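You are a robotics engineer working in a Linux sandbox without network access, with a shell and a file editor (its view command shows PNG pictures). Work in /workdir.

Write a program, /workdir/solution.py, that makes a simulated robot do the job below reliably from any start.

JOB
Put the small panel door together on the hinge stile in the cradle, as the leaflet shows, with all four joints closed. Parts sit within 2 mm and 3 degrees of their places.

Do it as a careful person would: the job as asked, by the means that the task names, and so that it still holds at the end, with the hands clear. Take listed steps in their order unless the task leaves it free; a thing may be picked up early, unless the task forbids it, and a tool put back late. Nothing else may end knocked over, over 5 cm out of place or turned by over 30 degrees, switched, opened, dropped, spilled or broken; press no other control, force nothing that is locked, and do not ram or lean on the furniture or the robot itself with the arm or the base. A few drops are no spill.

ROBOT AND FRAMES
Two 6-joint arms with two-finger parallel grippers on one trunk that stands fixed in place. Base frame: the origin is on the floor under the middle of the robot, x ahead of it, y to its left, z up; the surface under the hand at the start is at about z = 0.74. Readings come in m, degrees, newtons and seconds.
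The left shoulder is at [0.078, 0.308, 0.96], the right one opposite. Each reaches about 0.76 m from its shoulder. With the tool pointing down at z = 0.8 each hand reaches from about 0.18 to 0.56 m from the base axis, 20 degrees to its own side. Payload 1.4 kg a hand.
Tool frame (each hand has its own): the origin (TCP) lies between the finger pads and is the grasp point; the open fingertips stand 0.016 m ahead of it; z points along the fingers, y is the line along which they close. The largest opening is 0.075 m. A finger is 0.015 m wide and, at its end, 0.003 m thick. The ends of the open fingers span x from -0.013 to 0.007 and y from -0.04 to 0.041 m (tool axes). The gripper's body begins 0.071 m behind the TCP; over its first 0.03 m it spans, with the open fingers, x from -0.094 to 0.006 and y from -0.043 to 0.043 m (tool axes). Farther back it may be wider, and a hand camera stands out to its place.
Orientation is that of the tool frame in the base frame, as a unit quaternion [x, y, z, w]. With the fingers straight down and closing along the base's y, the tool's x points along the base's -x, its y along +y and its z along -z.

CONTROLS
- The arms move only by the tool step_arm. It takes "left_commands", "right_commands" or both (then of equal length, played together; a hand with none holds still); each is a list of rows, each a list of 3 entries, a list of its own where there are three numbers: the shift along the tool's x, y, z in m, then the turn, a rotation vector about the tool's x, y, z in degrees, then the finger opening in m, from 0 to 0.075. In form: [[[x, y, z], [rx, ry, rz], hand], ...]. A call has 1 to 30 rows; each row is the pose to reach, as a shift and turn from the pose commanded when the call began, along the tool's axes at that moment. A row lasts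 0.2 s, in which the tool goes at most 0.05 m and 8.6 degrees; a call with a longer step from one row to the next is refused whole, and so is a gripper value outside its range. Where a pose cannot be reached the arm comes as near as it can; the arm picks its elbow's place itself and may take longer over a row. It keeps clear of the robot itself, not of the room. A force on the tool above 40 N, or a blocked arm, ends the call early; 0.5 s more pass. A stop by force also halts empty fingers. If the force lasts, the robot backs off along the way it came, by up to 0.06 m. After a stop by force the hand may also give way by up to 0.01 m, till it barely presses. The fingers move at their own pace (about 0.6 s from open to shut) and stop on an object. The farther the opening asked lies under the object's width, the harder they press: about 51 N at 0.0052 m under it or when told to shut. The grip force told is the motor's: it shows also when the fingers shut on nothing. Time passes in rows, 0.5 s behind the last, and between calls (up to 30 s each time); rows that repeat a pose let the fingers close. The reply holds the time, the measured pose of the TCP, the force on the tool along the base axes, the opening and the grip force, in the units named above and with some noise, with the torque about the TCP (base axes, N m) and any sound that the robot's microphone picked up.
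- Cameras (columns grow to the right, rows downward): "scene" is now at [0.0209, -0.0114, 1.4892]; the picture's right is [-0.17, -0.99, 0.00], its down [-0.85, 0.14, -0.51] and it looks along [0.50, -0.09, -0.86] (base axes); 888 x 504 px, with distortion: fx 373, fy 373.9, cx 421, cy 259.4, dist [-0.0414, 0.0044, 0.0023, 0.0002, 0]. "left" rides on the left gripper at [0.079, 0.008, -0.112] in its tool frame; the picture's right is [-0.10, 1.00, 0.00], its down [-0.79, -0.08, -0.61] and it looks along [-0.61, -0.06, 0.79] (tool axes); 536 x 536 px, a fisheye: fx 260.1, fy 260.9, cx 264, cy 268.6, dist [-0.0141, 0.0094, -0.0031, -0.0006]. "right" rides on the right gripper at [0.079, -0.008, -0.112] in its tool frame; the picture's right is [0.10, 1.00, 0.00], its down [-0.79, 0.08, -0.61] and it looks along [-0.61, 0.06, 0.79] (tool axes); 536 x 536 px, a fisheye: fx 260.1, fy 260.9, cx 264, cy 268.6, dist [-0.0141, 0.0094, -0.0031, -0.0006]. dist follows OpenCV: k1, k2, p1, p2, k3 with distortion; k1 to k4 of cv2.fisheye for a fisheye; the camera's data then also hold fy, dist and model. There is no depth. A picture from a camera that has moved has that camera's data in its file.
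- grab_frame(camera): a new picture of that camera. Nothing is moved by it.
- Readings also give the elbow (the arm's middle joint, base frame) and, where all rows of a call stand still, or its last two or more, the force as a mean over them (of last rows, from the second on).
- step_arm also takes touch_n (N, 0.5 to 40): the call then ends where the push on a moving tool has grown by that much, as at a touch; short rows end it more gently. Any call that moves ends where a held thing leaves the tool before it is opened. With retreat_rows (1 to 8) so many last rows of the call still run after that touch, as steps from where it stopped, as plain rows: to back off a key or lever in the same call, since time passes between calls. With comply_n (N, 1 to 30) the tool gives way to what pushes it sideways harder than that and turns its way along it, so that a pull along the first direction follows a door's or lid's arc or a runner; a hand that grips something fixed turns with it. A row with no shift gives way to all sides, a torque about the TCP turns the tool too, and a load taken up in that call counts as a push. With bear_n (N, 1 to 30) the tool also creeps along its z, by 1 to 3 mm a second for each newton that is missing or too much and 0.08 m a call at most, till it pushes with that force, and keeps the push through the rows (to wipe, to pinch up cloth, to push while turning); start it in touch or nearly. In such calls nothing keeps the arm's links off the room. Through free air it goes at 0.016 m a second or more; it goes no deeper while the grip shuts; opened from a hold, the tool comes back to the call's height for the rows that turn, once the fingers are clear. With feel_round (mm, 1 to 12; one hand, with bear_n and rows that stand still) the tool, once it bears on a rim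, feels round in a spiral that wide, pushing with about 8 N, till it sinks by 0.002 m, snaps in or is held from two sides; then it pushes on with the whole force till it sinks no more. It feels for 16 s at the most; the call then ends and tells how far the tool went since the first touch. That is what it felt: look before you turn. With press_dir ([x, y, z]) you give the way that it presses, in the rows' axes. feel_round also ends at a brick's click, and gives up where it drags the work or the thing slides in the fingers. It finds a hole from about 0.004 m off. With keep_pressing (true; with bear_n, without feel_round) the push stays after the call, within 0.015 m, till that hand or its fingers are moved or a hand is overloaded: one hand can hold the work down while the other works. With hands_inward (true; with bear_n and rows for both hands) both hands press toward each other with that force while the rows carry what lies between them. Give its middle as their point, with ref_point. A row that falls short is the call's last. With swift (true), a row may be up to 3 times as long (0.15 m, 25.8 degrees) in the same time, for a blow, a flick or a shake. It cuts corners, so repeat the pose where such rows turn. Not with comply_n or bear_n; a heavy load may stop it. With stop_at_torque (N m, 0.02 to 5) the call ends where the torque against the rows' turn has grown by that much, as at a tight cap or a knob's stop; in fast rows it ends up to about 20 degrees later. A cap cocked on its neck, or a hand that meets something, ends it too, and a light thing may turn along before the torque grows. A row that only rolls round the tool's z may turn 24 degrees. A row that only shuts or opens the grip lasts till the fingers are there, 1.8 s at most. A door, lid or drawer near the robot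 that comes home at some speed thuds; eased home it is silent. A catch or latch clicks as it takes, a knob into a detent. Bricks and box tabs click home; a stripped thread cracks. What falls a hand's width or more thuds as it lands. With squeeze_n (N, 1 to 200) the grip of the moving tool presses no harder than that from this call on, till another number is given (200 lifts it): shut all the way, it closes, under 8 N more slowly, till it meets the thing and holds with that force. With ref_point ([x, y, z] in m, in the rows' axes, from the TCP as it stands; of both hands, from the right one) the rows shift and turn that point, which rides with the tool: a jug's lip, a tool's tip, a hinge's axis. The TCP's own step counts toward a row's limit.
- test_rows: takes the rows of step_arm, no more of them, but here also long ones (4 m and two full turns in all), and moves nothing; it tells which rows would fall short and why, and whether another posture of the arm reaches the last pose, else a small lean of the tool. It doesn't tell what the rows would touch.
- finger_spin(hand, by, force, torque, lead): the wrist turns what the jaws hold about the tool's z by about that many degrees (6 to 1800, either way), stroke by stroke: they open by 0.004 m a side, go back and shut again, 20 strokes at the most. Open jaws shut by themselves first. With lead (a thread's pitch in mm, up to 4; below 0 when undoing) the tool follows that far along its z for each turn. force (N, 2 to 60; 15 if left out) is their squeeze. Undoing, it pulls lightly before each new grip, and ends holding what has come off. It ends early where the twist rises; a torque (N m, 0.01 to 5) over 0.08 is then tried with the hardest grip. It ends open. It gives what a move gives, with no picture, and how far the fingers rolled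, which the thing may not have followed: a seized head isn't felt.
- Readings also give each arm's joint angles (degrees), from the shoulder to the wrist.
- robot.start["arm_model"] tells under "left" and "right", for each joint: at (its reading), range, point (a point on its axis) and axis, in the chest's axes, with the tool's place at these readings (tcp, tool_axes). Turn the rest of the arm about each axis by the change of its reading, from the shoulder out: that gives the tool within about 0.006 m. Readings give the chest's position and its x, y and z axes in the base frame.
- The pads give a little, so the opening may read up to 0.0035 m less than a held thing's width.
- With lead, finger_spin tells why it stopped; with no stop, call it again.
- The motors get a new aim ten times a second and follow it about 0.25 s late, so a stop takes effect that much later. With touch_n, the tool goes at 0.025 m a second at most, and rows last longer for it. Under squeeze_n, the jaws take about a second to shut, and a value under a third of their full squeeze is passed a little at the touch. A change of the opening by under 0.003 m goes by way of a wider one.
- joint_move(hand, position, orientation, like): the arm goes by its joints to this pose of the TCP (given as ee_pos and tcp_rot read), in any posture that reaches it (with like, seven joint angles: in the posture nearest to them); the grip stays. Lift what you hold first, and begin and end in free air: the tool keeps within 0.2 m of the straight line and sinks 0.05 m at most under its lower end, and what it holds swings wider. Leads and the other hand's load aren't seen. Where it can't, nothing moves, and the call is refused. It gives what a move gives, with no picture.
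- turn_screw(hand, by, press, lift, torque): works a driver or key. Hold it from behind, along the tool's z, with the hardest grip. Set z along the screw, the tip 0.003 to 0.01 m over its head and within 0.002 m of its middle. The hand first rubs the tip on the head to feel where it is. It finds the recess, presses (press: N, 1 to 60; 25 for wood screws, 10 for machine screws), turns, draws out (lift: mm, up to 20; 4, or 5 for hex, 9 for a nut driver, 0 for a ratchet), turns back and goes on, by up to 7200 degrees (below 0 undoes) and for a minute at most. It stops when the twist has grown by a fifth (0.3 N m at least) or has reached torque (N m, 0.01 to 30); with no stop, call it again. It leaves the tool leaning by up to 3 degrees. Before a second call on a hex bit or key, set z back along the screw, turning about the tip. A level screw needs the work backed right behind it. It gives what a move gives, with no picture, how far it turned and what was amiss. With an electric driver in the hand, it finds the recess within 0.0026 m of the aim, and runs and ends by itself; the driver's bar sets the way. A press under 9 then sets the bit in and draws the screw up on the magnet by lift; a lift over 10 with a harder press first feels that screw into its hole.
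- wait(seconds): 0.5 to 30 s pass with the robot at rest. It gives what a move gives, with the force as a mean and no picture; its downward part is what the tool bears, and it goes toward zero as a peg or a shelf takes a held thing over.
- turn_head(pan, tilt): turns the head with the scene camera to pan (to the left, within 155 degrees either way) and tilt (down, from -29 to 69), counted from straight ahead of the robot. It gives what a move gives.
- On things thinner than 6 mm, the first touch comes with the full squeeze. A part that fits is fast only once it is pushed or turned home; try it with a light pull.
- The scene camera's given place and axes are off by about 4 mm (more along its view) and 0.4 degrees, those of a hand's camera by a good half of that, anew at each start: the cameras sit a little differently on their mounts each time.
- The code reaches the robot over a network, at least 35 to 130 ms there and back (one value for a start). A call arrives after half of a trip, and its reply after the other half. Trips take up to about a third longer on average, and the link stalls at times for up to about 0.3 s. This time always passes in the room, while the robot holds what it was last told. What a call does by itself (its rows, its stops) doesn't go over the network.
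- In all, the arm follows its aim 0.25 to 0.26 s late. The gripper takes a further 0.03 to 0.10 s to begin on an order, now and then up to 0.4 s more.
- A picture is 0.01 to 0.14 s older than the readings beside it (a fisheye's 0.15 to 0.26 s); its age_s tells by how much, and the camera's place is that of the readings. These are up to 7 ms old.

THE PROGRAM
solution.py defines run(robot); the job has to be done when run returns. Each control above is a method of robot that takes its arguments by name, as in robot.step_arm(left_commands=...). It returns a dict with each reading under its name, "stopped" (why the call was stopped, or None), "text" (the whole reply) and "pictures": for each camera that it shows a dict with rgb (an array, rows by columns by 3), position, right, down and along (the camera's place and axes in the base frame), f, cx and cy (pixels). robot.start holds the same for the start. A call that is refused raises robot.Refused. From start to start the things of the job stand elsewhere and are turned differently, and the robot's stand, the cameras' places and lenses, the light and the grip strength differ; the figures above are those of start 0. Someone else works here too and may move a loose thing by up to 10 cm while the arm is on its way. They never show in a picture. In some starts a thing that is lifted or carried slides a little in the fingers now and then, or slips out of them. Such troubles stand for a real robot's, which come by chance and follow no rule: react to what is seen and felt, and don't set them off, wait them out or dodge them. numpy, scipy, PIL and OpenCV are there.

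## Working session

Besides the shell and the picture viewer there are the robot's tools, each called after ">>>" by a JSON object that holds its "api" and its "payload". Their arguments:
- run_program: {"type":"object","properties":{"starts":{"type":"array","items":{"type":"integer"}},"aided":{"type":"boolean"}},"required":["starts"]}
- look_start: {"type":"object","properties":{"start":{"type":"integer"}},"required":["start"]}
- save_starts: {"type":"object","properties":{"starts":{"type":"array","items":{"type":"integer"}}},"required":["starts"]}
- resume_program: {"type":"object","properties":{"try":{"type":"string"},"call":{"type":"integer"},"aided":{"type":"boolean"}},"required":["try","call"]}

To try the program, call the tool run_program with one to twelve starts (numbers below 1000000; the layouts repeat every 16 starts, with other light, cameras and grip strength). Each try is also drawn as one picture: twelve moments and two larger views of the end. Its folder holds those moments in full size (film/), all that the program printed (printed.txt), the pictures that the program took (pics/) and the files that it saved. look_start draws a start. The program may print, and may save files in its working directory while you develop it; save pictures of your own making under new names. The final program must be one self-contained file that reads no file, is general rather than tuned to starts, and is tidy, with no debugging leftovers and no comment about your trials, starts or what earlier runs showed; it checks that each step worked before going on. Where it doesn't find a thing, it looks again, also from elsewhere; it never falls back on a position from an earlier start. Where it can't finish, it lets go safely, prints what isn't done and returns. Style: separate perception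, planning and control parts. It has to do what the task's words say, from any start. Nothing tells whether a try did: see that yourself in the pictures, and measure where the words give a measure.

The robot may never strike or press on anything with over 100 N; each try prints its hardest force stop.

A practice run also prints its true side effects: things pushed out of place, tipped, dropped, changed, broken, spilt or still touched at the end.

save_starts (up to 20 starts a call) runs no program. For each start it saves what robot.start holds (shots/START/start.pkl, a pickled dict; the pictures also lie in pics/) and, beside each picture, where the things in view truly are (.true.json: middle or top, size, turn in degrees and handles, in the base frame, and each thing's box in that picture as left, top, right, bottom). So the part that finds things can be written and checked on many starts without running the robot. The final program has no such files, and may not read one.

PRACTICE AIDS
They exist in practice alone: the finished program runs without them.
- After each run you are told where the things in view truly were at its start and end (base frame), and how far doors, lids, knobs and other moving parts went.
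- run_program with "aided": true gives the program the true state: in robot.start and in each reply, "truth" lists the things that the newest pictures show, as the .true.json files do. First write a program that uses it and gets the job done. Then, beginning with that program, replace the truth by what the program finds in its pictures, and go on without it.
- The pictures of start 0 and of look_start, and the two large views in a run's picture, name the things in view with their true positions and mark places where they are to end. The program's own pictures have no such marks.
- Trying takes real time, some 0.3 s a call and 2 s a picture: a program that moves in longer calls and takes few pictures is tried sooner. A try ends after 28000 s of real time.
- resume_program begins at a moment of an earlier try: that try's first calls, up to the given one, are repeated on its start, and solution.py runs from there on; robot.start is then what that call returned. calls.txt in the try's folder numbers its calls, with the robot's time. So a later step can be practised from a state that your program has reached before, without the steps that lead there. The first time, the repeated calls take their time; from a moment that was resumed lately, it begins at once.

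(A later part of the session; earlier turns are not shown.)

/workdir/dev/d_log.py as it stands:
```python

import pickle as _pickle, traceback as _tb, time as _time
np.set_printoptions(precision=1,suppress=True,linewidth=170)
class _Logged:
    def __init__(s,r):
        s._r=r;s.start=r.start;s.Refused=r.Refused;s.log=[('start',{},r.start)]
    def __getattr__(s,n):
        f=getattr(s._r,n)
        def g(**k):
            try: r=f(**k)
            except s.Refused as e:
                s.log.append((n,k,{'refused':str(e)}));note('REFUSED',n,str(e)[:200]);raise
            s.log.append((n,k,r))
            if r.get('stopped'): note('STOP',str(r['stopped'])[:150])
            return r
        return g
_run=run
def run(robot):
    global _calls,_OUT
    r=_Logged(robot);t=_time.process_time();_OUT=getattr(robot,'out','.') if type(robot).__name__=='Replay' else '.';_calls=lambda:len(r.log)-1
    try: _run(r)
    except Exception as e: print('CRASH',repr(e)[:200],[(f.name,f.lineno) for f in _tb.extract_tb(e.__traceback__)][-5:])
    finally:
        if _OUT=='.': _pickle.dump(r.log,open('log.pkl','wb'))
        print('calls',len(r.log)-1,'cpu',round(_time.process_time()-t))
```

>>> {"api": "run_program", "payload": {"starts": [63,64,65,67,68,70,71,72,74], "aided": true}}

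```text
start 63: the program ran to its end; ended at 739 s after 305 calls; force stops 0; side effects: none; picture: runs/019_start63/film.png
truly, at the start (base frame, m): door rail middle [0.388, 0.198, 0.749], turned 44.0 degrees; door rail middle [0.633, 0.485, 0.749], turned 3.0 degrees; plywood panel middle [0.466, -0.203, 0.81], turned 23.0 degrees; plain stile middle [0.498, -0.276, 0.78], turned 23.0 degrees; hinge stile middle [0.5, 0.09, 0.774], turned -90.0 degrees; rail rest middle [0.49, 0.38, 0.755], turned -90.0 degrees; panel rest middle [0.482, -0.239, 0.755], turned 23.0 degrees
truly, at the end (base frame, m): door rail middle [0.5, -0.028, 0.852], turned 90.0 degrees; door rail middle [0.5, 0.207, 0.852], turned -90.0 degrees; plywood panel middle [0.5, 0.09, 0.851], turned 90.0 degrees; plain stile middle [0.5, 0.09, 0.929], turned 90.0 degrees; rail rest middle [0.49, 0.38, 0.755], turned -90.0 degrees; panel rest middle [0.482, -0.239, 0.755], turned 23.0 degrees
The door is together and its joints are closed.
calls 305 cpu 143

start 64: the program ran to its end; ended at 876 s after 328 calls; force stops 0; side effects: none; picture: runs/019_start64/film.png
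truly, at the start (base frame, m): door rail middle [0.655, 0.076, 0.749], turned 155.0 degrees; door rail middle [0.364, 0.401, 0.749], turned 28.0 degrees; plywood panel middle [0.542, -0.384, 0.81], turned -14.0 degrees; plain stile middle [0.523, -0.462, 0.78], turned -14.0 degrees; hinge stile middle [0.5, -0.11, 0.774], turned -90.0 degrees; panel rest middle [0.533, -0.423, 0.755], turned -14.0 degrees; rail rest middle [0.471, 0.221, 0.755], turned -114.0 degrees
truly, at the end (base frame, m): door rail middle [0.5, -0.228, 0.852], turned 90.0 degrees; door rail middle [0.5, 0.007, 0.852], turned -90.0 degrees; plywood panel middle [0.373, -0.144, 0.743], turned 94.0 degrees; plain stile middle [0.523, -0.462, 0.78], turned -14.0 degrees; panel rest middle [0.533, -0.423, 0.755], turned -14.0 degrees; rail rest middle [0.47, 0.221, 0.755], turned -114.0 degrees
Setback: the right arm is held back.
Setback: the panel is not where it was put.
Setback: found no way to bring the panel to its place.
Setback: the panel is not where it was.
Setback: the panel is not where it was.
The door is not finished; not in place: panel, stile.
calls 328 cpu 209

start 65: the program ran to its end; ended at 815 s after 310 calls; force stops 0; side effects: none; picture: runs/019_start65/film.png
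truly, at the start (base frame, m): door rail middle [0.545, 0.22, 0.782], turned -16.0 degrees; door rail middle [0.438, 0.007, 0.749], turned -20.0 degrees; plywood panel middle [0.544, -0.199, 0.81], turned -6.0 degrees; plain stile middle [0.535, -0.278, 0.78], turned -6.0 degrees; hinge stile middle [0.55, 0.039, 0.774], turned -90.0 degrees; rail rest middle [0.54, 0.33, 0.755], turned -90.0 degrees
truly, at the end (base frame, m): door rail middle [0.55, 0.157, 0.852], turned -90.0 degrees; door rail middle [0.55, -0.078, 0.852], turned 90.0 degrees; plywood panel middle [0.55, 0.039, 0.851], turned 90.0 degrees; plain stile middle [0.55, 0.039, 0.929], turned 90.0 degrees; rail rest middle [0.54, 0.33, 0.755], turned -90.0 degrees
The door is together and its joints are closed.
calls 310 cpu 171

start 67: the program ran to its end; ended at 835 s after 318 calls; force stops 0; side effects: none; picture: runs/019_start67/film.png
truly, at the start (base frame, m): door rail middle [0.444, 0.265, 0.749], turned 42.0 degrees; door rail middle [0.618, 0.142, 0.817], turned 143.0 degrees; plywood panel middle [0.482, -0.287, 0.81], turned 7.0 degrees; plain stile middle [0.493, -0.366, 0.78], turned 7.0 degrees; panel rest middle [0.488, -0.326, 0.755], turned 7.0 degrees; rail rest middle [0.577, 0.269, 0.755], turned -91.0 degrees
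truly, at the end (base frame, m): door rail middle [0.55, -0.127, 0.852], turned 90.0 degrees; door rail middle [0.55, 0.108, 0.852], turned -90.0 degrees; plywood panel middle [0.55, -0.009, 0.851], turned 90.0 degrees; plain stile middle [0.55, -0.01, 0.929], turned 90.0 degrees; panel rest middle [0.488, -0.326, 0.755], turned 7.0 degrees
The door is together and its joints are closed.
calls 318 cpu 171

start 68: the program ran to its end; ended at 1342 s after 514 calls; force stops 0; side effects: none; picture: runs/019_start68/film.png
truly, at the start (base frame, m): door rail middle [0.68, -0.057, 0.749], turned -164.0 degrees; door rail middle [0.556, 0.144, 0.749], turned -101.0 degrees; plywood panel middle [0.516, -0.326, 0.81], turned -14.0 degrees; plain stile middle [0.496, -0.403, 0.78], turned -14.0 degrees; rail rest middle [0.54, 0.23, 0.755], turned -90.0 degrees; panel rest middle [0.506, -0.364, 0.755], turned -14.0 degrees
truly, at the end (base frame, m): door rail middle [0.55, 0.057, 0.852], turned -90.0 degrees; door rail middle [0.55, -0.178, 0.852], turned 90.0 degrees; plywood panel middle [0.55, -0.06, 0.851], turned -90.0 degrees; plain stile middle [0.55, -0.06, 0.929], turned 90.0 degrees; panel rest middle [0.506, -0.364, 0.755], turned -14.0 degrees
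Setback: the panel does not go in.
Setback: the panel is not where it was put.
The door is together and its joints are closed.
calls 514 cpu 273

start 70: the program ran to its end; ended at 1071 s after 416 calls; force stops 0; side effects: none; picture: runs/019_start70/film.png
truly, at the start (base frame, m): door rail middle [0.528, 0.238, 0.749], turned -75.0 degrees; door rail middle [0.507, 0.254, 0.77], turned 9.0 degrees; plywood panel middle [0.492, -0.222, 0.81], turned 5.0 degrees; plain stile middle [0.498, -0.302, 0.78], turned 5.0 degrees; panel rest middle [0.495, -0.262, 0.755], turned 5.0 degrees; rail rest middle [0.55, 0.38, 0.755], turned -81.0 degrees
truly, at the end (base frame, m): door rail middle [0.55, 0.157, 0.852], turned -90.0 degrees; door rail middle [0.55, -0.078, 0.852], turned 90.0 degrees; plywood panel middle [0.55, 0.039, 0.851], turned 90.0 degrees; plain stile middle [0.55, 0.039, 0.929], turned 90.0 degrees; panel rest middle [0.495, -0.262, 0.755], turned 5.0 degrees; rail rest middle [0.55, 0.38, 0.755], turned -81.0 degrees
Setback: the rail 1 has slipped out of the left hand.
The door is together and its joints are closed.
calls 416 cpu 210

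start 71: the program ran to its end; ended at 762 s after 301 calls; force stops 0; side effects: none; picture: runs/019_start71/film.png
truly, at the start (base frame, m): door rail middle [0.382, 0.115, 0.749], turned 53.0 degrees; door rail middle [0.661, 0.22, 0.749], turned 169.0 degrees; plywood panel middle [0.453, -0.293, 0.81], turned -24.0 degrees; plain stile middle [0.421, -0.367, 0.78], turned -24.0 degrees; panel rest middle [0.437, -0.33, 0.755], turned -24.0 degrees; rail rest middle [0.49, 0.23, 0.755], turned -90.0 degrees
truly, at the end (base frame, m): door rail middle [0.5, -0.178, 0.852], turned 90.0 degrees; door rail middle [0.5, 0.057, 0.852], turned -90.0 degrees; plywood panel middle [0.5, -0.061, 0.851], turned -90.0 degrees; plain stile middle [0.5, -0.061, 0.929], turned 90.0 degrees; panel rest middle [0.437, -0.329, 0.755], turned -24.0 degrees
Setback: the rail 1 has slipped out of the left hand.
The door is together and its joints are closed.
calls 301 cpu 150

start 72: the program ran to its end; ended at 992 s after 352 calls; force stops 0; side effects: none; picture: runs/019_start72/film.png
truly, at the start (base frame, m): door rail middle [0.581, 0.143, 0.749], turned -140.0 degrees; door rail middle [0.57, 0.166, 0.768], turned -43.0 degrees; plywood panel middle [0.465, -0.202, 0.81], turned -74.0 degrees; plain stile middle [0.388, -0.224, 0.78], turned -74.0 degrees; brass door pull middle [-0.011, -0.633, 0.754], turned -40.0 degrees; panel rest middle [0.427, -0.213, 0.755], turned -74.0 degrees
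truly, at the end (base frame, m): door rail middle [0.712, 0.075, 0.852], turned -135.0 degrees; door rail middle [0.546, -0.091, 0.852], turned 45.0 degrees; plywood panel middle [0.474, -0.231, 0.81], turned -74.0 degrees; plain stile middle [0.389, -0.224, 0.78], turned -74.0 degrees; brass door pull middle [-0.011, -0.633, 0.754], turned -40.0 degrees; panel rest middle [0.427, -0.213, 0.755], turned -74.0 degrees; cardboard tray left inner wall middle [-0.097, -0.733, 0.741], turned to 0.0 degrees (shut 90.0, open 0.0)
truly, parts that move: cardboard tray left inner wall turns from 90 (shut) to 0 (open) degrees: 0 at the start, 0 to 0 on the way, 0 at the end
Setback: the rail 1 is not where it was.
Setback: the rail 2 is not where it was.
Setback: no clear way for the right arm.
Setback: no clear way for the right arm.
Setback: no clear way for the right arm.
The door is not finished; not in place: panel, stile.
calls 352 cpu 217

start 74: the program ran to its end; ended at 1236 s after 451 calls; force stops 0; side effects: none; picture: runs/019_start74/film.png
truly, at the start (base frame, m): door rail middle [0.604, 0.14, 0.762], turned 67.0 degrees; door rail middle [0.373, -0.05, 0.749], turned -128.0 degrees; plywood panel middle [0.522, -0.281, 0.81], turned -22.0 degrees; plain stile middle [0.492, -0.355, 0.78], turned -22.0 degrees; hinge stile middle [0.5, -0.01, 0.774], turned -90.0 degrees; panel rest middle [0.507, -0.318, 0.755], turned -22.0 degrees; rail rest middle [0.534, 0.3, 0.755], turned -87.0 degrees
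truly, at the end (base frame, m): door rail middle [0.5, 0.107, 0.852], turned -90.0 degrees; door rail middle [0.5, -0.128, 0.852], turned 90.0 degrees; plywood panel middle [0.5, -0.012, 0.851], turned 90.0 degrees; plain stile middle [0.5, -0.011, 0.929], turned 90.0 degrees; panel rest middle [0.507, -0.317, 0.755], turned -22.0 degrees
Setback: the left arm cannot reach.
Setback: the left arm cannot reach.
Setback: the rail 1 is not where it was.
Setback: the right arm is held back.
The door is together and its joints are closed.
calls 451 cpu 261
```

```bash
cd /workdir/dev; ls; cat build.sh; wc -l p*.py; cat n.sh
```

```text
build.sh
col.py
d_log.py
d_show.py
dv.py
e.py
e1.py
e2.py
e3.py
e4.py
e5.py
e6.py
e7.py
e8.py
e9.py
ed.py
geo.py
kin0.py
layouts.pkl
mklay.py
mont.py
n.sh
ov.py
p1_geo.py
p2_parts.py
p3_robot.py
p4_vision.py
p5_calib.py
p6_survey.py
p6z_sight.py
p7_plan.py
p7z_steps.py
p8_control.py
p8z_hands.py
p9_job.py
plantest.py
probe.py
replay.py
slidetest.py
slips.py
sliptest.py
surveytest.py
t.py
t2.py
v.py
vis0.py
#!/bin/bash
# build.sh            -> final solution
# build.sh dev [x.py] -> dev solution: parts + extra files + logging wrapper
cd /workdir/dev
if [ $# -eq 0 ]; then cat $(LC_ALL=C ls p[0-9]*_*.py) | grep -v '#D$' | python -c "import sys;print(sys.stdin.read().rstrip())" > ../solution.py
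else shift; cat $(LC_ALL=C ls p[0-9]*_*.py) d_show.py "$@" d_log.py > ../solution.py; fi
python -m py_compile ../solution.py && wc -l ../solution.py; rm -rf ../__pycache__
   115 p1_geo.py
   189 p2_parts.py
   123 p3_robot.py
   322 p4_vision.py
    71 p5_calib.py
   173 p6_survey.py
   142 p6z_sight.py
   161 p7_plan.py
   450 p7z_steps.py
   118 p8_control.py
   275 p8z_hands.py
   218 p9_job.py
    21 plantest.py
    60 probe.py
  2438 total
#!/bin/bash
# n.sh tag [pattern] [from] [to]
d=$(ls -d /workdir/runs/*$1 | tail -1)
awk -F'[][]' -v a=${3:-0} -v b=${4:-9999} '$2+0>=a && $2+0<=b' $d/notes.txt | grep -E "${2:-PLAN|TROUB|STOP|REFUS|HOLD|placed|JOINT}" | cut -c1-${W:-150}
```

```bash
cd /workdir/dev; cat p1_geo.py p2_parts.py p3_robot.py
```

```text
"""Assembles the panel door: both rails into the hinge stile, the panel between them, the plain stile on top."""
import collections
import contextlib
import copy
import itertools

import cv2
import numpy as np
from scipy import ndimage
from scipy.spatial.transform import Rotation


class Trouble(Exception):
    """A step could not be planned or did not work."""


# ======================================================================================================
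# Geometry
# ======================================================================================================

EX, EY, UP = np.eye(3)
MM = 0.001
DEG = np.pi / 180


def unit(v):
    v = np.asarray(v, float)
    return v / np.linalg.norm(v)


def directions(vectors):
    return vectors / np.linalg.norm(vectors, axis=-1, keepdims=True)


def pose(R=None, p=(0, 0, 0)):
    T = np.eye(4)
    if R is not None:
        T[:3, :3] = R
    T[:3, 3] = p
    return T


def inv(T):
    return pose(T[:3, :3].T, -T[:3, :3].T @ T[:3, 3])


def rot(vector):
    return cv2.Rodrigues(np.asarray(vector, float))[0]


def rotvec(T):
    R = T[:3, :3]
    v = np.array([R[2, 1] - R[1, 2], R[0, 2] - R[2, 0], R[1, 0] - R[0, 1]]) / 2
    s, c = np.linalg.norm(v), (np.trace(R) - 1) / 2
    if c < -0.99:
        return Rotation.from_matrix(R).as_rotvec()
    return v * np.arctan2(s, c) / s if s > 1e-12 else v


def apply(T, points):
    return np.asarray(points, float) @ T[:3, :3].T + T[:3, 3]


def place(T, points):
    """Points of a frame for each of a stack of poses."""
    return (T[:, :3].reshape(-1, 4) @ np.vstack([points.T, np.ones(len(points))])).reshape(-1, 3, len(points)).swapaxes(1, 2)


def shifted(T, d):
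    return pose(T[:3, :3], T[:3, 3] + d)


def turned(T, vector, about):
    R = rot(vector)
    return pose(R @ T[:3, :3], about + R @ (T[:3, 3] - about))


def nudged(T, d):
    """T shifted by d[:3] and turned about its own origin by d[3:], both along the base axes."""
    return pose(rot(d[3:]) @ T[:3, :3], T[:3, 3] + d[:3])


def difference(A, B):
    """The nudge that takes B to A."""
    return np.concatenate([A[:3, 3] - B[:3, 3], rotvec(A[:3, :3] @ B[:3, :3].T)])


def apart(A, B):
    d = difference(A, B)
    return np.linalg.norm(d[:3]), np.linalg.norm(d[3:])


def blend(A, B, s):
    return nudged(A, s * difference(B, A))


def frame(p, z, y):
    z = unit(z)
    y = unit(np.asarray(y, float) - z * np.dot(y, z))
    return pose(np.column_stack([np.cross(y, z), y, z]), p)


def skew(v):
    return np.array([[0, -v[2], v[1]], [v[2], 0, -v[0]], [-v[1], v[0], 0]])


def spread(shift, turn, axes=None):
    """Covariance of a nudge from standard deviations in mm and degrees."""
    cov = np.diag(np.concatenate([np.ones(3) * shift * MM, np.ones(3) * turn * DEG]) ** 2)
    if axes is None:
        return cov
    Q = np.kron(np.eye(2), axes[:3, :3])
    return Q @ cov @ Q.T


# ======================================================================================================
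# The parts and their shapes
# ======================================================================================================

TABLE_Z = 0.74
WOOD, RED, WHITE = range(3)


def box(x, y, z):
    """Two corners from three ranges in mm; a single number stands for a range symmetric about zero."""
    return np.array([(-r, r) if np.isscalar(r) else r for r in (x, y, z)], float).T * MM


class Shape:
    """Blocks with slots cut out of them, kept as solid boxes and as sample points on edges and faces."""

    def __init__(self, blocks, slots=(), materials=None):
        self.blocks = np.array(blocks)
        self.slots = np.array(slots).reshape(-1, 2, 3)
        self.materials = np.array(materials or [WOOD] * len(blocks))
        self.bounds = np.array([self.blocks[:, 0].min(0), self.blocks[:, 1].max(0)])
        self.corners = np.array([list(itertools.product(*block.T)) for block in self.blocks])
        grid = [np.unique(np.concatenate([self.blocks, self.slots])[:, :, k].round(7)) for k in range(3)]
        middles = np.stack(np.meshgrid(*[(g[1:] + g[:-1]) / 2 for g in grid], indexing='ij'), -1)
        solid = self._within(self.blocks, middles).any(-1) & ~self._within(self.slots, middles).any(-1)
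        self.boxes = self._merge(grid, solid.copy())
        self.lines = list(self._lines(grid, np.pad(solid, 1)))
        self._sample_edges()
        self._sample_faces()

    @staticmethod
    def _within(boxes, points):
        return ((points[..., None, :] > boxes[:, 0]) & (points[..., None, :] < boxes[:, 1])).all(-1)

    @staticmethod
    def _merge(grid, solid):
        boxes = []
        while solid.any():
            lo = np.argwhere(solid)[0]
            hi = lo + 1
            for k in range(3):
                while hi[k] < solid.shape[k]:
                    more = hi + np.eye(3, dtype=int)[k]
                    if not solid[tuple(map(slice, lo, more))].all():
                        break
                    hi = more
            solid[tuple(map(slice, lo, hi))] = False
            boxes.append([[grid[k][c[k]] for k in range(3)] for c in (lo, hi)])
        return np.array(boxes)

    @staticmethod
    def _lines(grid, solid):
        """Yields each edge as its two ends, the normals of its two faces and whether it is convex."""
        axis = np.eye(3)
        for k in range(3):
            a, b = (k + 1) % 3, (k + 2) % 3
            cells = np.transpose(solid, (a, b, k))
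            for i, j in itertools.product(range(len(grid[a])), range(len(grid[b]))):
                base, start = axis[a] * grid[a][i] + axis[b] * grid[b][j], 0
                for around, run in itertools.groupby(map(tuple, cells[i:i + 2, j:j + 2, 1:-1].reshape(4, -1).T)):
                    end = start + len(list(run))
                    if sum(around) in (1, 3):
                        convex = sum(around) == 1
                        odd, s = around.index(convex), 1 if convex else -1
                        yield (base + axis[k] * grid[k][start], base + axis[k] * grid[k][end],
                               s * axis[a] * (1 - 2 * (odd // 2)), s * axis[b] * (1 - 2 * (odd % 2)), convex)
                    start = end

    def _material_at(self, point):
        return self.materials[self._within(self.blocks, point).argmax()]

    def _sample_edges(self):
        rows, e = [], 0.2 * MM
        for number, (p, q, n1, n2, convex) in enumerate(self.lines):
            middle, length = (p + q) / 2, np.linalg.norm(q - p)
            if convex:
                slotted = [self._within(self.slots, middle + e * (a - b)).any()
                           and self._within(self.blocks, middle + e * (a - b)).any() for a, b in ((n1, n2), (n2, n1))]
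                if all(slotted):
                    continue
                dark = n1 * slotted[0] + n2 * slotted[1]
                material = self._material_at(middle - e * (n1 + n2))
            else:
                first, second = self._material_at(middle + e * (n1 - n2)), self._material_at(middle + e * (n2 - n1))
                if first == second:
                    continue
                dark, material = np.zeros(3), min(first, second)
                if first != material:
                    n1, n2 = n2, n1
            count = max(1, int((length - 2 * MM) / (1.5 * MM)))
            for i in range(count):
                s = 0.5 + (i - (count - 1) / 2) * 1.5 * MM / length
                rows.append([*(p + s * (q - p)), *unit(q - p), *n1, *n2, *dark, convex, material, number, i - count // 2])
        rows = np.array(rows)
        self.points, self.along, self.n1, self.n2, self.dark = (rows[:, 3 * i:3 * i + 3] for i in range(5))
        self.convex = rows[:, 15] > 0
        self.material, self.line, self.order = rows[:, 16:].astype(int).T

    def _sample_faces(self):
        rows = []
        for (lo, hi), material in zip(self.blocks, self.materials):
            ticks = [np.linspace(a, b, 2 * max(1, round((b - a) / (9 * MM))) + 1)[1::2] for a, b in zip(lo, hi)]
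            for k, side in itertools.product(range(3), (0, 1)):
                normal = np.eye(3)[k] * (2 * side - 1)
                face = ticks[:k] + [[(lo, hi)[side][k]]] + ticks[k + 1:]
                rows += [[*p, *normal, material] for p in itertools.product(*face)]
        rows = np.array(rows)
        outside = ~self._within(self.blocks, rows[:, :3] + 0.1 * MM * rows[:, 3:6]).any(-1)
        rows = rows[outside & ~self._within(self.slots, rows[:, :3] - 0.1 * MM * rows[:, 3:6]).any(-1)]
        rows = np.random.default_rng(0).permutation(rows)[:300]
        self.skin, self.skin_normal, self.skin_material = rows[:, :3], rows[:, 3:6], rows[:, 6].astype(int)


CRADLE = Shape([box(165, 40, (-57, -23)), box(140, 9.5, (-23, 0))], [box(132.3, 3.4, (-8, 1))], [RED, WOOD])
RAIL = Shape([box(22.5, 9.5, 55), box(14.5, 3.1, 76.8)], [box((14.5, 23), 3.4, 56)])
PANEL = Shape([box(102, 3, 62)], materials=[WHITE])
STILE = Shape([box(140, 9.5, 22.5)], [box(132.3, 3.4, (-23, -14.5))])
RAIL_REST = Shape([box(45, 75, 15)], [box(16.5, (36, 44), (-8, 16)), box(16.5, (-44, -36), (-8, 16))])
PANEL_REST = Shape([box(60, 75, 15)], [box(61, (36, 44), (-7, 16)), box(61, (-50.5, -29.5), (3, 16))])
FULL_REST = Shape([box(60, 75, 15), box(102, (37, 43), (-7, 117)), box(140, (-49.5, -30.5), (3, 48))], materials=[WOOD, WHITE, WOOD])
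SLOTS = {PANEL: np.array([0, 40, 55]) * MM, STILE: np.array([0, -40, 25.5]) * MM}
LEAFLET = Shape([box(213, 1, (-50, 255))], materials=[WHITE])
LEAFLET_STAND = Shape([box(213, (-1, 70), (-50, 255))], materials=[WHITE])
THINGS = {'cradle': CRADLE, 'leaflet': LEAFLET, 'panel rest': PANEL_REST, 'rail rest': RAIL_REST,
          'panel': PANEL, 'stile': STILE, 'rail 1': RAIL, 'rail 2': RAIL}


def stance(shape, roll=0, pitch=0, lift=0):
    """The pose of a shape on the bench, turned about its own z by roll and then about the base's x by pitch."""
    R = rot(EX * pitch * DEG) @ rot(UP * roll * DEG)
    return pose(R, UP * (TABLE_Z + lift * MM - (shape.corners @ R[2]).min()))


LEANS = (58, 68, 78)
STANCES = {CRADLE: [stance(CRADLE)], RAIL_REST: [stance(RAIL_REST)], PANEL_REST: [stance(PANEL_REST)],
           FULL_REST: [stance(FULL_REST)], LEAFLET: [stance(LEAFLET, pitch=-31)],
           RAIL: [stance(RAIL, 0, 90), stance(RAIL, 90, 90), stance(RAIL), stance(RAIL, 0, 90, 19), stance(RAIL, 0, 90, 32),
                  stance(RAIL, 90, 72)] + [stance(RAIL, 0, pitch) for pitch in LEANS],
           PANEL: [stance(PANEL, lift=8), stance(PANEL, 0, 90)] + [stance(PANEL, 0, pitch) for pitch in LEANS],
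           STILE: [stance(STILE, lift=18), stance(STILE), stance(STILE, 0, 90), stance(STILE, 0, 90, 20)]}


class Body:
    """A thing with its estimated pose and the covariance of that.

    A seated part is anchored to its place. Of a rail, groove is the evidence that its +x face is the grooved one.
    """

    def __init__(self, name, shape, T, cov=None):
        self.name, self.shape, self.T = name, shape, T
        self.cov = spread(3, 2) if cov is None else cov
        self.groove, self.doubtful, self.anchor = 0.0, False, None

    def at(self, T):
        moved = Body(self.name, self.shape, T, self.cov)
        moved.groove = self.groove
        return moved

    def face_groove(self):
        """Turns a rail's frame round if the groove was seen on its other side."""
        if self.groove < 0:
            self.T, self.groove, self.anchor = self.T @ pose(rot(UP * np.pi)), -self.groove, None

    @property
    def corners(self):
        return apply(self.T, self.shape.corners.reshape(-1, 3))

    def _local(self, points):
        back = inv(self.T).astype(np.float32)
        return back[:3, :3] @ np.reshape(points, (-1, 3)).astype(np.float32, copy=False).T + back[:3, 3:]

    def distance(self, points):
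        """Signed distance of each point from the outline, with the slots taken as filled."""
        local, nearest = self._local(points), np.inf
        for lo, hi in self.shape.blocks[..., None].astype(np.float32):
            d = np.maximum(lo - local, local - hi)
            nearest = np.minimum(nearest, np.sqrt((np.maximum(d, 0) ** 2).sum(0)) + np.minimum(d.max(0), 0))
        return nearest.reshape(points.shape[:-1])

    def hides(self, eye, points):
        """Which of the points lie behind solid wood as seen from the eye."""
        eye = self._local(eye)
        ray = self._local(points) - eye
        ray = np.where(np.abs(ray) < 1e-9, 1e-9, ray)
        a, b = (self.shape.boxes[..., None].swapaxes(0, 1).astype(np.float32) - eye) / ray
        enter, leave = np.minimum(a, b).max(1), np.maximum(a, b).min(1)
        return ((enter < leave) & (enter < 1) & (leave > 0)).any(0)


# ======================================================================================================
# The robot's build: kinematics and outline
# ======================================================================================================

SIDES = {'left': 1.0, 'right': -1.0}
Q_LOW = np.array([-148, -88, 2, -88, 2, -118]) * DEG
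Q_HIGH = np.array([173, 118, 175, 88, 178, 118]) * DEG
STIFFNESS = np.array([80, 80, 80, 10, 10, 10.0])
UPPER_ARM, FOREARM, FOREARM_SET = 0.264, np.hypot(0.245, 0.06), np.arctan2(0.06, 0.245)
WRIST = np.array([-0.044, 0, -0.1663])
CAMERA_BALLS = np.array([(x, 0, -122, 13) for x in (0, 25, 50)] + [(84, y, -120, 24) for y in (-6, 6)]) * MM
HAND_BLOCKS = Shape([box((-94, 6), 43, (-170, -63)), box((-55, 7), 40, (-63, -25))])
OPEN = 0.075


def forward(side, q):
    """The tool's pose for joint angles or a stack of them."""
    s, q = SIDES[side], np.asarray(q)
    c, n, zero = np.cos(q[..., 0:1]), -s * np.sin(q[..., 0:1]), 0 * q[..., 0:1]
    out, across = np.concatenate([c, n, zero], -1), np.concatenate([-n, c, zero], -1)

    def toward(angle):
        return out * np.sin(angle) + UP * np.cos(angle)

    pitch, swing, roll = q[..., 1:4].sum(-1, keepdims=True), s * (q[..., 4:5] - np.pi / 2), -s * q[..., 5:6]
    z = toward(pitch) * np.cos(swing) + across * np.sin(swing)
    under = toward(pitch + np.pi / 2)
    x = under * np.cos(roll) + np.cross(z, under) * np.sin(roll)
    wrist = ([.06, .3 * s, .96] + .02 * out + UPPER_ARM * toward(q[..., 1:2])
             + FOREARM * toward(q[..., 1:2] + q[..., 2:3] - FOREARM_SET) + .074 * toward(pitch))
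    T = np.zeros(q.shape[:-1] + (4, 4))
    T[..., :3, :] = np.stack([x, np.cross(z, x), z, wrist - WRIST[0] * x - WRIST[2] * z], -1)
    T[..., 3, 3] = 1
    return T


def jacobian(side, q, point=None):
    """Nudge of a point riding with the tool, the TCP by default, per radian of each joint."""
    T, *moved = forward(side, q + np.vstack([np.zeros(6), 1e-6 * np.eye(6)]))
    rider = np.eye(4) if point is None else inv(T) @ pose(None, point)
    return np.array([difference(M @ rider, T @ rider) for M in moved]).T / 1e-6


def joints(side, T):
    """Joint angles for a tool pose or a stack of them; NaN where the arm is too short."""
    s = SIDES[side]
    x, z = T[..., :3, 0], T[..., :3, 2]
    w = T[..., :3, 3] + T[..., :3, :3] @ WRIST - [.06, .3 * s, .96]
    heading = np.arctan2(w[..., 1], w[..., 0])
    c, n = np.cos(heading), np.sin(heading)
    pitch = np.arctan2(-z[..., 2], z[..., 0] * c + z[..., 1] * n)
    swing = np.arcsin(np.clip(z[..., 1] * c - z[..., 0] * n, -1, 1))
    top = np.stack([c * np.sin(pitch), n * np.sin(pitch), np.cos(pitch)], -1)
    roll = np.arctan2(-(np.cross(top, x) * z).sum(-1), -(top * x).sum(-1))
    out = np.hypot(w[..., 0], w[..., 1]) - .02 - .074 * np.cos(pitch)
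    high = w[..., 2] + .074 * np.sin(pitch)
    d = np.hypot(out, high)
    d = np.where((d < UPPER_ARM + FOREARM - 1e-6) & (d > 0.05), d, np.nan)
    shoulder = np.arctan2(out, high) - np.arccos((UPPER_ARM ** 2 + d * d - FOREARM ** 2) / (2 * UPPER_ARM * d))
    elbow = np.pi - np.arccos((UPPER_ARM ** 2 + FOREARM ** 2 - d * d) / (2 * UPPER_ARM * FOREARM)) + FOREARM_SET
    return np.stack([-s * heading, shoulder, elbow, pitch - shoulder - elbow + np.pi / 2, np.pi / 2 + s * swing, -s * roll], -1)


def slack(q):
    """Degrees that the joints have left to their limits, the stretched elbow included."""
    room = np.minimum(q - Q_LOW, Q_HIGH - q)
    room[..., 2] = np.minimum(room[..., 2], 0.5 * (q[..., 2] - FOREARM_SET) - 6 * DEG)
    return np.nan_to_num(room.min(-1) / DEG, nan=-99.0)


def camera_mount(side):
    s = SIDES[side]
    return frame([0.079, 0.0083 * s, -0.1125], [-0.6077, -0.0588 * s, 0.792], [-0.7884, -0.0749 * s, -0.6105])


def hand_outline(width):
    """Convex pieces of the fingers and the gripper's body, as corner points in the tool frame."""
    def section(s, z, back, thick):
        return [(x, s * (width / 2 / MM + y), z) for x in (-back, 7) for y in (0, thick)]

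    pieces = []
    for s in (1, -1):
        pieces += [section(s, 16, 8, 3) + section(s, -25, 42, 11), section(s, -25, 42, 11) + section(s, -62, 70, 24) + section(s, -70, 75, 24)]
    pieces.append(list(itertools.product((-94, 6), (-43, 43), (-63, -95))))
    pieces.append(list(itertools.product((-74, -14), (-30, 30), (-95, -170))))
    return [np.array(piece) * MM for piece in pieces]


def wire(corners, count=5):
    """Points along all chords of a convex piece, so that its outline stays right in a fisheye."""
    return np.vstack([np.linspace(a, b, count) for a, b in itertools.combinations(corners, 2)])


def hand_balls(width):
    """Centres and radii of balls that fill out a hand, in the tool frame; the camera's are for either side."""
    balls = []
    for s in (1, -1):
        for z, back, thick in ((14.5, 8, 3), (4, 17, 5), (-8, 28, 7), (-25, 42, 11), (-42, 55, 16), (-60, 70, 24)):
            r = thick / 2
            balls += [(x, s * (width / 2 / MM + r), z, r) for x in np.linspace(r - back, 7 - r, 2 if z > 0 else 3)]
    balls += [(x, y, -77, 15) for x in (-80, -56, -32, -8) for y in (-31, 0, 31)]
    balls += [(-44, 0, z, 33) for z in (-112, -140, -166)]
    balls = np.vstack([np.array(balls) * MM, CAMERA_BALLS])
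    return balls[:, :3], balls[:, 3]


def arm_balls(side, q):
    """Centres and radii of balls along the links, for a stack of joint angles."""
    s = SIDES[side]
    out = np.stack([np.cos(q[:, 0]), -s * np.sin(q[:, 0]), 0 * q[:, 0]], -1)

    def toward(angle):
        return out * np.sin(angle)[:, None] + UP * np.cos(angle)[:, None]

    shoulder = [.06, .3 * s, .96] + .02 * out
    elbow = shoulder + UPPER_ARM * toward(q[:, 1])
    wrist = elbow + FOREARM * toward(q[:, 1] + q[:, 2] - FOREARM_SET)
    pitch = q[:, 1:4].sum(1)
    swivel = wrist + .074 * toward(pitch) + .05 * toward(pitch - np.pi / 2)
    centres = [(shoulder + elbow) / 2, elbow] + [elbow + k * (wrist - elbow) for k in (.25, .5, .75, 1)] + [(wrist + swivel) / 2, swivel]
    return np.stack(centres, 1), np.array([.05, .06, .05, .045, .04, .042, .042, .04])
```

```bash
cd /workdir/dev; cat p9_job.py
```

```text
# ======================================================================================================
# The job
# ======================================================================================================

class Job:
    """Decides what to do next from what is seen, until the door is together."""

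    HEAD_POSES = [(0, 56), (25, 52), (-25, 52), (0, 66), (0, 42)]
    ROUNDS, SETBACKS = 40, 14
    CLOSED, SURE = 1.3 * MM, 3.0

    def __init__(self, robot):
        self.robot, self.arms = robot, {side: Arm(robot, side) for side in SIDES}
        self.sight = Sight(robot, self.arms)
        self.hands, self.head, self.retries = Hands(self.arms, self.sight), None, 0
        globals()['JOB'] = self  #D

    def survey(self):
        """Finds all things, from the head if it can, else with the hands' cameras."""
        sight, free = self.sight, [arm for arm in self.arms.values() if not arm.load]
        for arm in free:
            self.hands.park(arm)
        for head in self.HEAD_POSES:
            if head != self.head:
                self.robot.turn_head(pan=head[0], tilt=head[1])
                self.head = head
            sight.take_stock([sight.overview()])
            if not sight.missing():
                return
        if sight.named('cradle') and len(free) == 2:
            for spot in itertools.product((0.62, 0.4), (0, 0.25, -0.25), [TABLE_Z]):
                area = spot + np.array(list(itertools.product((-0.1, 0.1), (-0.1, 0.1), [0])))
                with contextlib.suppress(Trouble):
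                    sight.take_stock(self.hands.peek(free, area, lambda eyes: 4 * directions(eyes - spot)[:, 2], (0.25, 0.35), room=0.08).views)
                if not sight.missing():
                    return
        raise Trouble(f'cannot find the {" and the ".join(sight.missing())}')

    def calibrate(self, arm):
        """Looks at the cradle from three sides to learn how the arm differs from its readings."""
        cradle, s = self.sight.named('cradle'), SIDES[arm.side]
        for direction in ([-1, 0.5 * s, 2.5], [-0.3, 1.2 * s, 1], [-1, -0.1 * s, 0.6]):
            self.hands.peek([arm], cradle.corners, lambda eyes: 4 * directions(eyes - cradle.T[:3, 3]) @ unit(direction), (0.2, 0.33))

    def inspect(self, name):
        """Looks closely at a loose part until its stance and, for a rail, its grooved side are clear."""
        sight, part, arms = self.sight, self.sight.named(name), self.arms.values()
        if part.doubtful:
            middle, views = part.T[:3, 3], [sight.scene]
            for side in (1, -1):
                slant = unit(UP + 0.8 * side * unit(np.cross(UP, part.T[:3, part.shape.bounds[1].argmax()]) + 1e-3 * EX))
                views = self.hands.peek(arms, part.corners, lambda eyes: 4 * directions(eyes - middle) @ slant, (0.17, 0.26), room=0.03).views + views
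            part = sight.discover(name, views, (middle, 0.12))
            if part is None:
                sight.bodies.remove(sight.named(name))
                raise Trouble(f'the {name} was lost from sight')
            part.doubtful = False
        for face in (1, -1) * (part.shape is RAIL):
            normal, middle = face * part.T[:3, 0], apply(part.T, 0.0235 * face * EX)
            if normal[2] > -0.5 and abs(part.groove) < self.SURE:
                targets = apply(part.T, [(0.0235 * face, 0, z) for z in np.linspace(-0.05, 0.05, 9)])
                self.hands.peek(arms, targets, lambda eyes: 0.9 * (eyes - middle) @ normal / ((eyes - middle) ** 2).sum(1), (0.11, 0.2), [part])
        part.face_groove()
        if part.shape is RAIL: note('groove', name, round(part.groove, 1), 'true', true_groove(self, part))  #D

    def next_task(self):
        """The parts that may go in next and their seats; none when all are in the door."""
        cradle, task = self.sight.named('cradle').T, ([], [])
        for shape, ends in ((STILE, (0,)), (PANEL, (0,)), (RAIL, (-1, 1))):
            loose, seats = [body for body in self.sight.bodies + self.sight.loads() if body.shape is shape], []
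            entered = {}
            for seat in (Seat.in_door(shape, cradle, end) for end in ends):
                part = next((part for part in loose if part in self.sight.bodies and seat.holds(part.T, seat.top - 8 * MM)), None)
                if part:
                    loose.remove(part)
                    entered[part] = seat
                else:
                    seats.append(seat)
            proud = [part for part, seat in entered.items() if shape is not STILE and not seat.holds(part.T)]
            if proud and not self.sight.loads():
                return proud[:1], [entered[proud[0]].rest_of_way(proud[0].T)]
            if seats:
                task = loose, seats
            if shape is not RAIL and entered:
                break
        return task

    def calibrations(self):
        for arm in self.arms.values():
            arm.calibration.correct()
        return {side: arm.calibration for side, arm in self.arms.items()}

    def planner(self, part, seats):
        holder = next(((arm.side, Grip(inv(arm.load.T), arm.girth, 0)) for arm in self.arms.values() if arm.load), None)
        return Planner(self.calibrations(), self.sight.bench, self.sight.besides(part), part, seats, holder)

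    def close_joints(self):
        """Measures how high each end of the plain stile stands over its place, and presses it home where it is proud."""
        stile, cradle = self.sight.named('stile'), self.sight.named('cradle')
        seat, middle = Seat.in_door(STILE, cradle.T), apply(cradle.T, 0.06 * UP)
        targets, front = apply(cradle.T, list(itertools.product((-0.14, 0.14), [-0.01], (-0.02, 0.15)))), unit(0.35 * UP - cradle.T[:3, 1])
        for force in (8, 12, 16, 20, 0):
            stile.cov = spread([1.5, 1.5, 3], 1.2)
            fit = self.hands.peek(self.arms.values(), targets, lambda eyes: 5 * directions(eyes - middle) @ front, (0.18, 0.26), [stile])
            heights = seat.offsets(stile.T)[:, 2]
            note('JOINTS', heights / MM, fit.support(stile), tru(self.hands, stile))  #D
            if not self.sight.confirms(stile, fit):
                stile.doubtful = True
                raise Trouble('the stile is not seen on top of the door')
            if heights.max() < self.CLOSED:
                return
            if force:
                spot = apply(stile.T @ inv(seat.nearest(stile.T)) @ seat.home, [0.09 * (2 * heights.argmax() - 1), 0, 0.0225])
                self.hands.press(*pressing(self.calibrations(), self.sight.bench, self.sight.bodies, spot), force)
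        raise Trouble(f'a joint is still open by {heights.max() / MM:.1f} mm')

    def put_down(self, part):
        steps = self.planner(part, []).put_down()
        if not steps:
            raise Trouble(f'there is no place to put the {part.name} down')
        self.hands.follow(part, steps)

    def advance(self):
        """Brings one part to its place, or a step nearer to it. Returns whether the door is together."""
        self.survey()
        for arm in reversed(self.arms.values()):
            if len(arm.calibration.postures) < 2 and not self.sight.loads():
                self.calibrate(arm)
        for part in self.sight.bodies + [arm.load for arm in self.arms.values() if arm.load]:
            part.face_groove()
        held = next(iter(self.sight.loads()), None)
        parts, seats = self.next_task()
        if parts and not held and not seats[0].entered:
            for part in parts:
                self.inspect(part.name)
            parts, seats = self.next_task()
        if not parts and not held:
            self.close_joints()
            return True
        if held:
            self.retries += 1
            wanted = self.retries % 3 and any(part.name == held.name for part in parts)
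            steps = wanted and self.planner(held, seats).plan().steps
            note('HOLDING', held.name, bool(steps))  #D
            self.hands.follow(held, steps) if steps else self.put_down(held)
            return False
        self.retries = 0
        parts = [part for part in parts if not lies_under(part, self.sight.besides(part))] or parts
        plans = [(self.planner(part, seats).plan(), part) for part in parts]
        plans = [(plan, part) for plan, part in plans if plan.steps]
        if not plans:
            parts[0].doubtful = True
            raise Trouble(f'found no way to bring the {parts[0].name} to its place')
        plan, part = min(plans, key=lambda option: option[0].merit)
        note('PLAN', part.name, say(plan, part, self.sight.named('cradle').T))  #D
        self.hands.follow(part, plan.steps)
        checkpoint(self, f'done{_calls()}')  #D
        return False

    def recover(self):
        """Gets the hands clear after a step went wrong."""
        for arm in self.arms.values():
            arm.synchronise()
            with contextlib.suppress(Trouble):
                self.hands.withdraw(arm)
                if arm.load:
                    self.hands.check_load(arm)

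    def attempt(self):
        """Works on until the door is together or too much has gone wrong. Returns whether it is together."""
        setbacks = 0
        for _ in range(self.ROUNDS):
            try:
                if self.advance():
                    return True
            except (Trouble, self.robot.Refused) as trouble:
                note('TROUBLE', trouble)  #D
                print(f'Setback: {trouble}.')
                self.recover()
                setbacks += 1
                if setbacks > 4: return False  #D
                if setbacks > self.SETBACKS:
                    break
        return False

    def retire(self):
        """Leaves whatever is still in a hand on the bench, and takes the hands away."""
        for load in self.sight.loads():
            try:
                self.put_down(load)
            except (Trouble, self.robot.Refused):
                self.recover()
        for arm in self.arms.values():
            with contextlib.suppress(Trouble, self.robot.Refused):
                if arm.load:
                    self.hands.set_down_here(arm)
                self.hands.park(arm)

    def left_undone(self):
        if not self.sight.named('cradle'):
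            return 'the cradle was not found, so nothing is fitted'
        seats = [Seat.in_door(shape, self.sight.named('cradle').T, end) for shape, end in ((RAIL, -1), (RAIL, 1), (PANEL, 0), (STILE, 0))]
        loose = [name for name in ('rail 1', 'rail 2', 'panel', 'stile')
                 if not (part := self.sight.named(name)) or not any(seat.holds(part.T) for seat in seats)]
        return f'not in place: {", ".join(loose)}' if loose else 'the joints were not seen to be closed'

    def work(self):
        for arm in self.arms.values():
            arm.synchronise()
            with contextlib.suppress(Trouble, self.robot.Refused):
                arm.play([PARKED])
        done = self.attempt()
        self.retire()
        print('The door is together and its joints are closed.' if done else f'The door is not finished; {self.left_undone()}.')


def run(robot):
    Job(robot).work()
```

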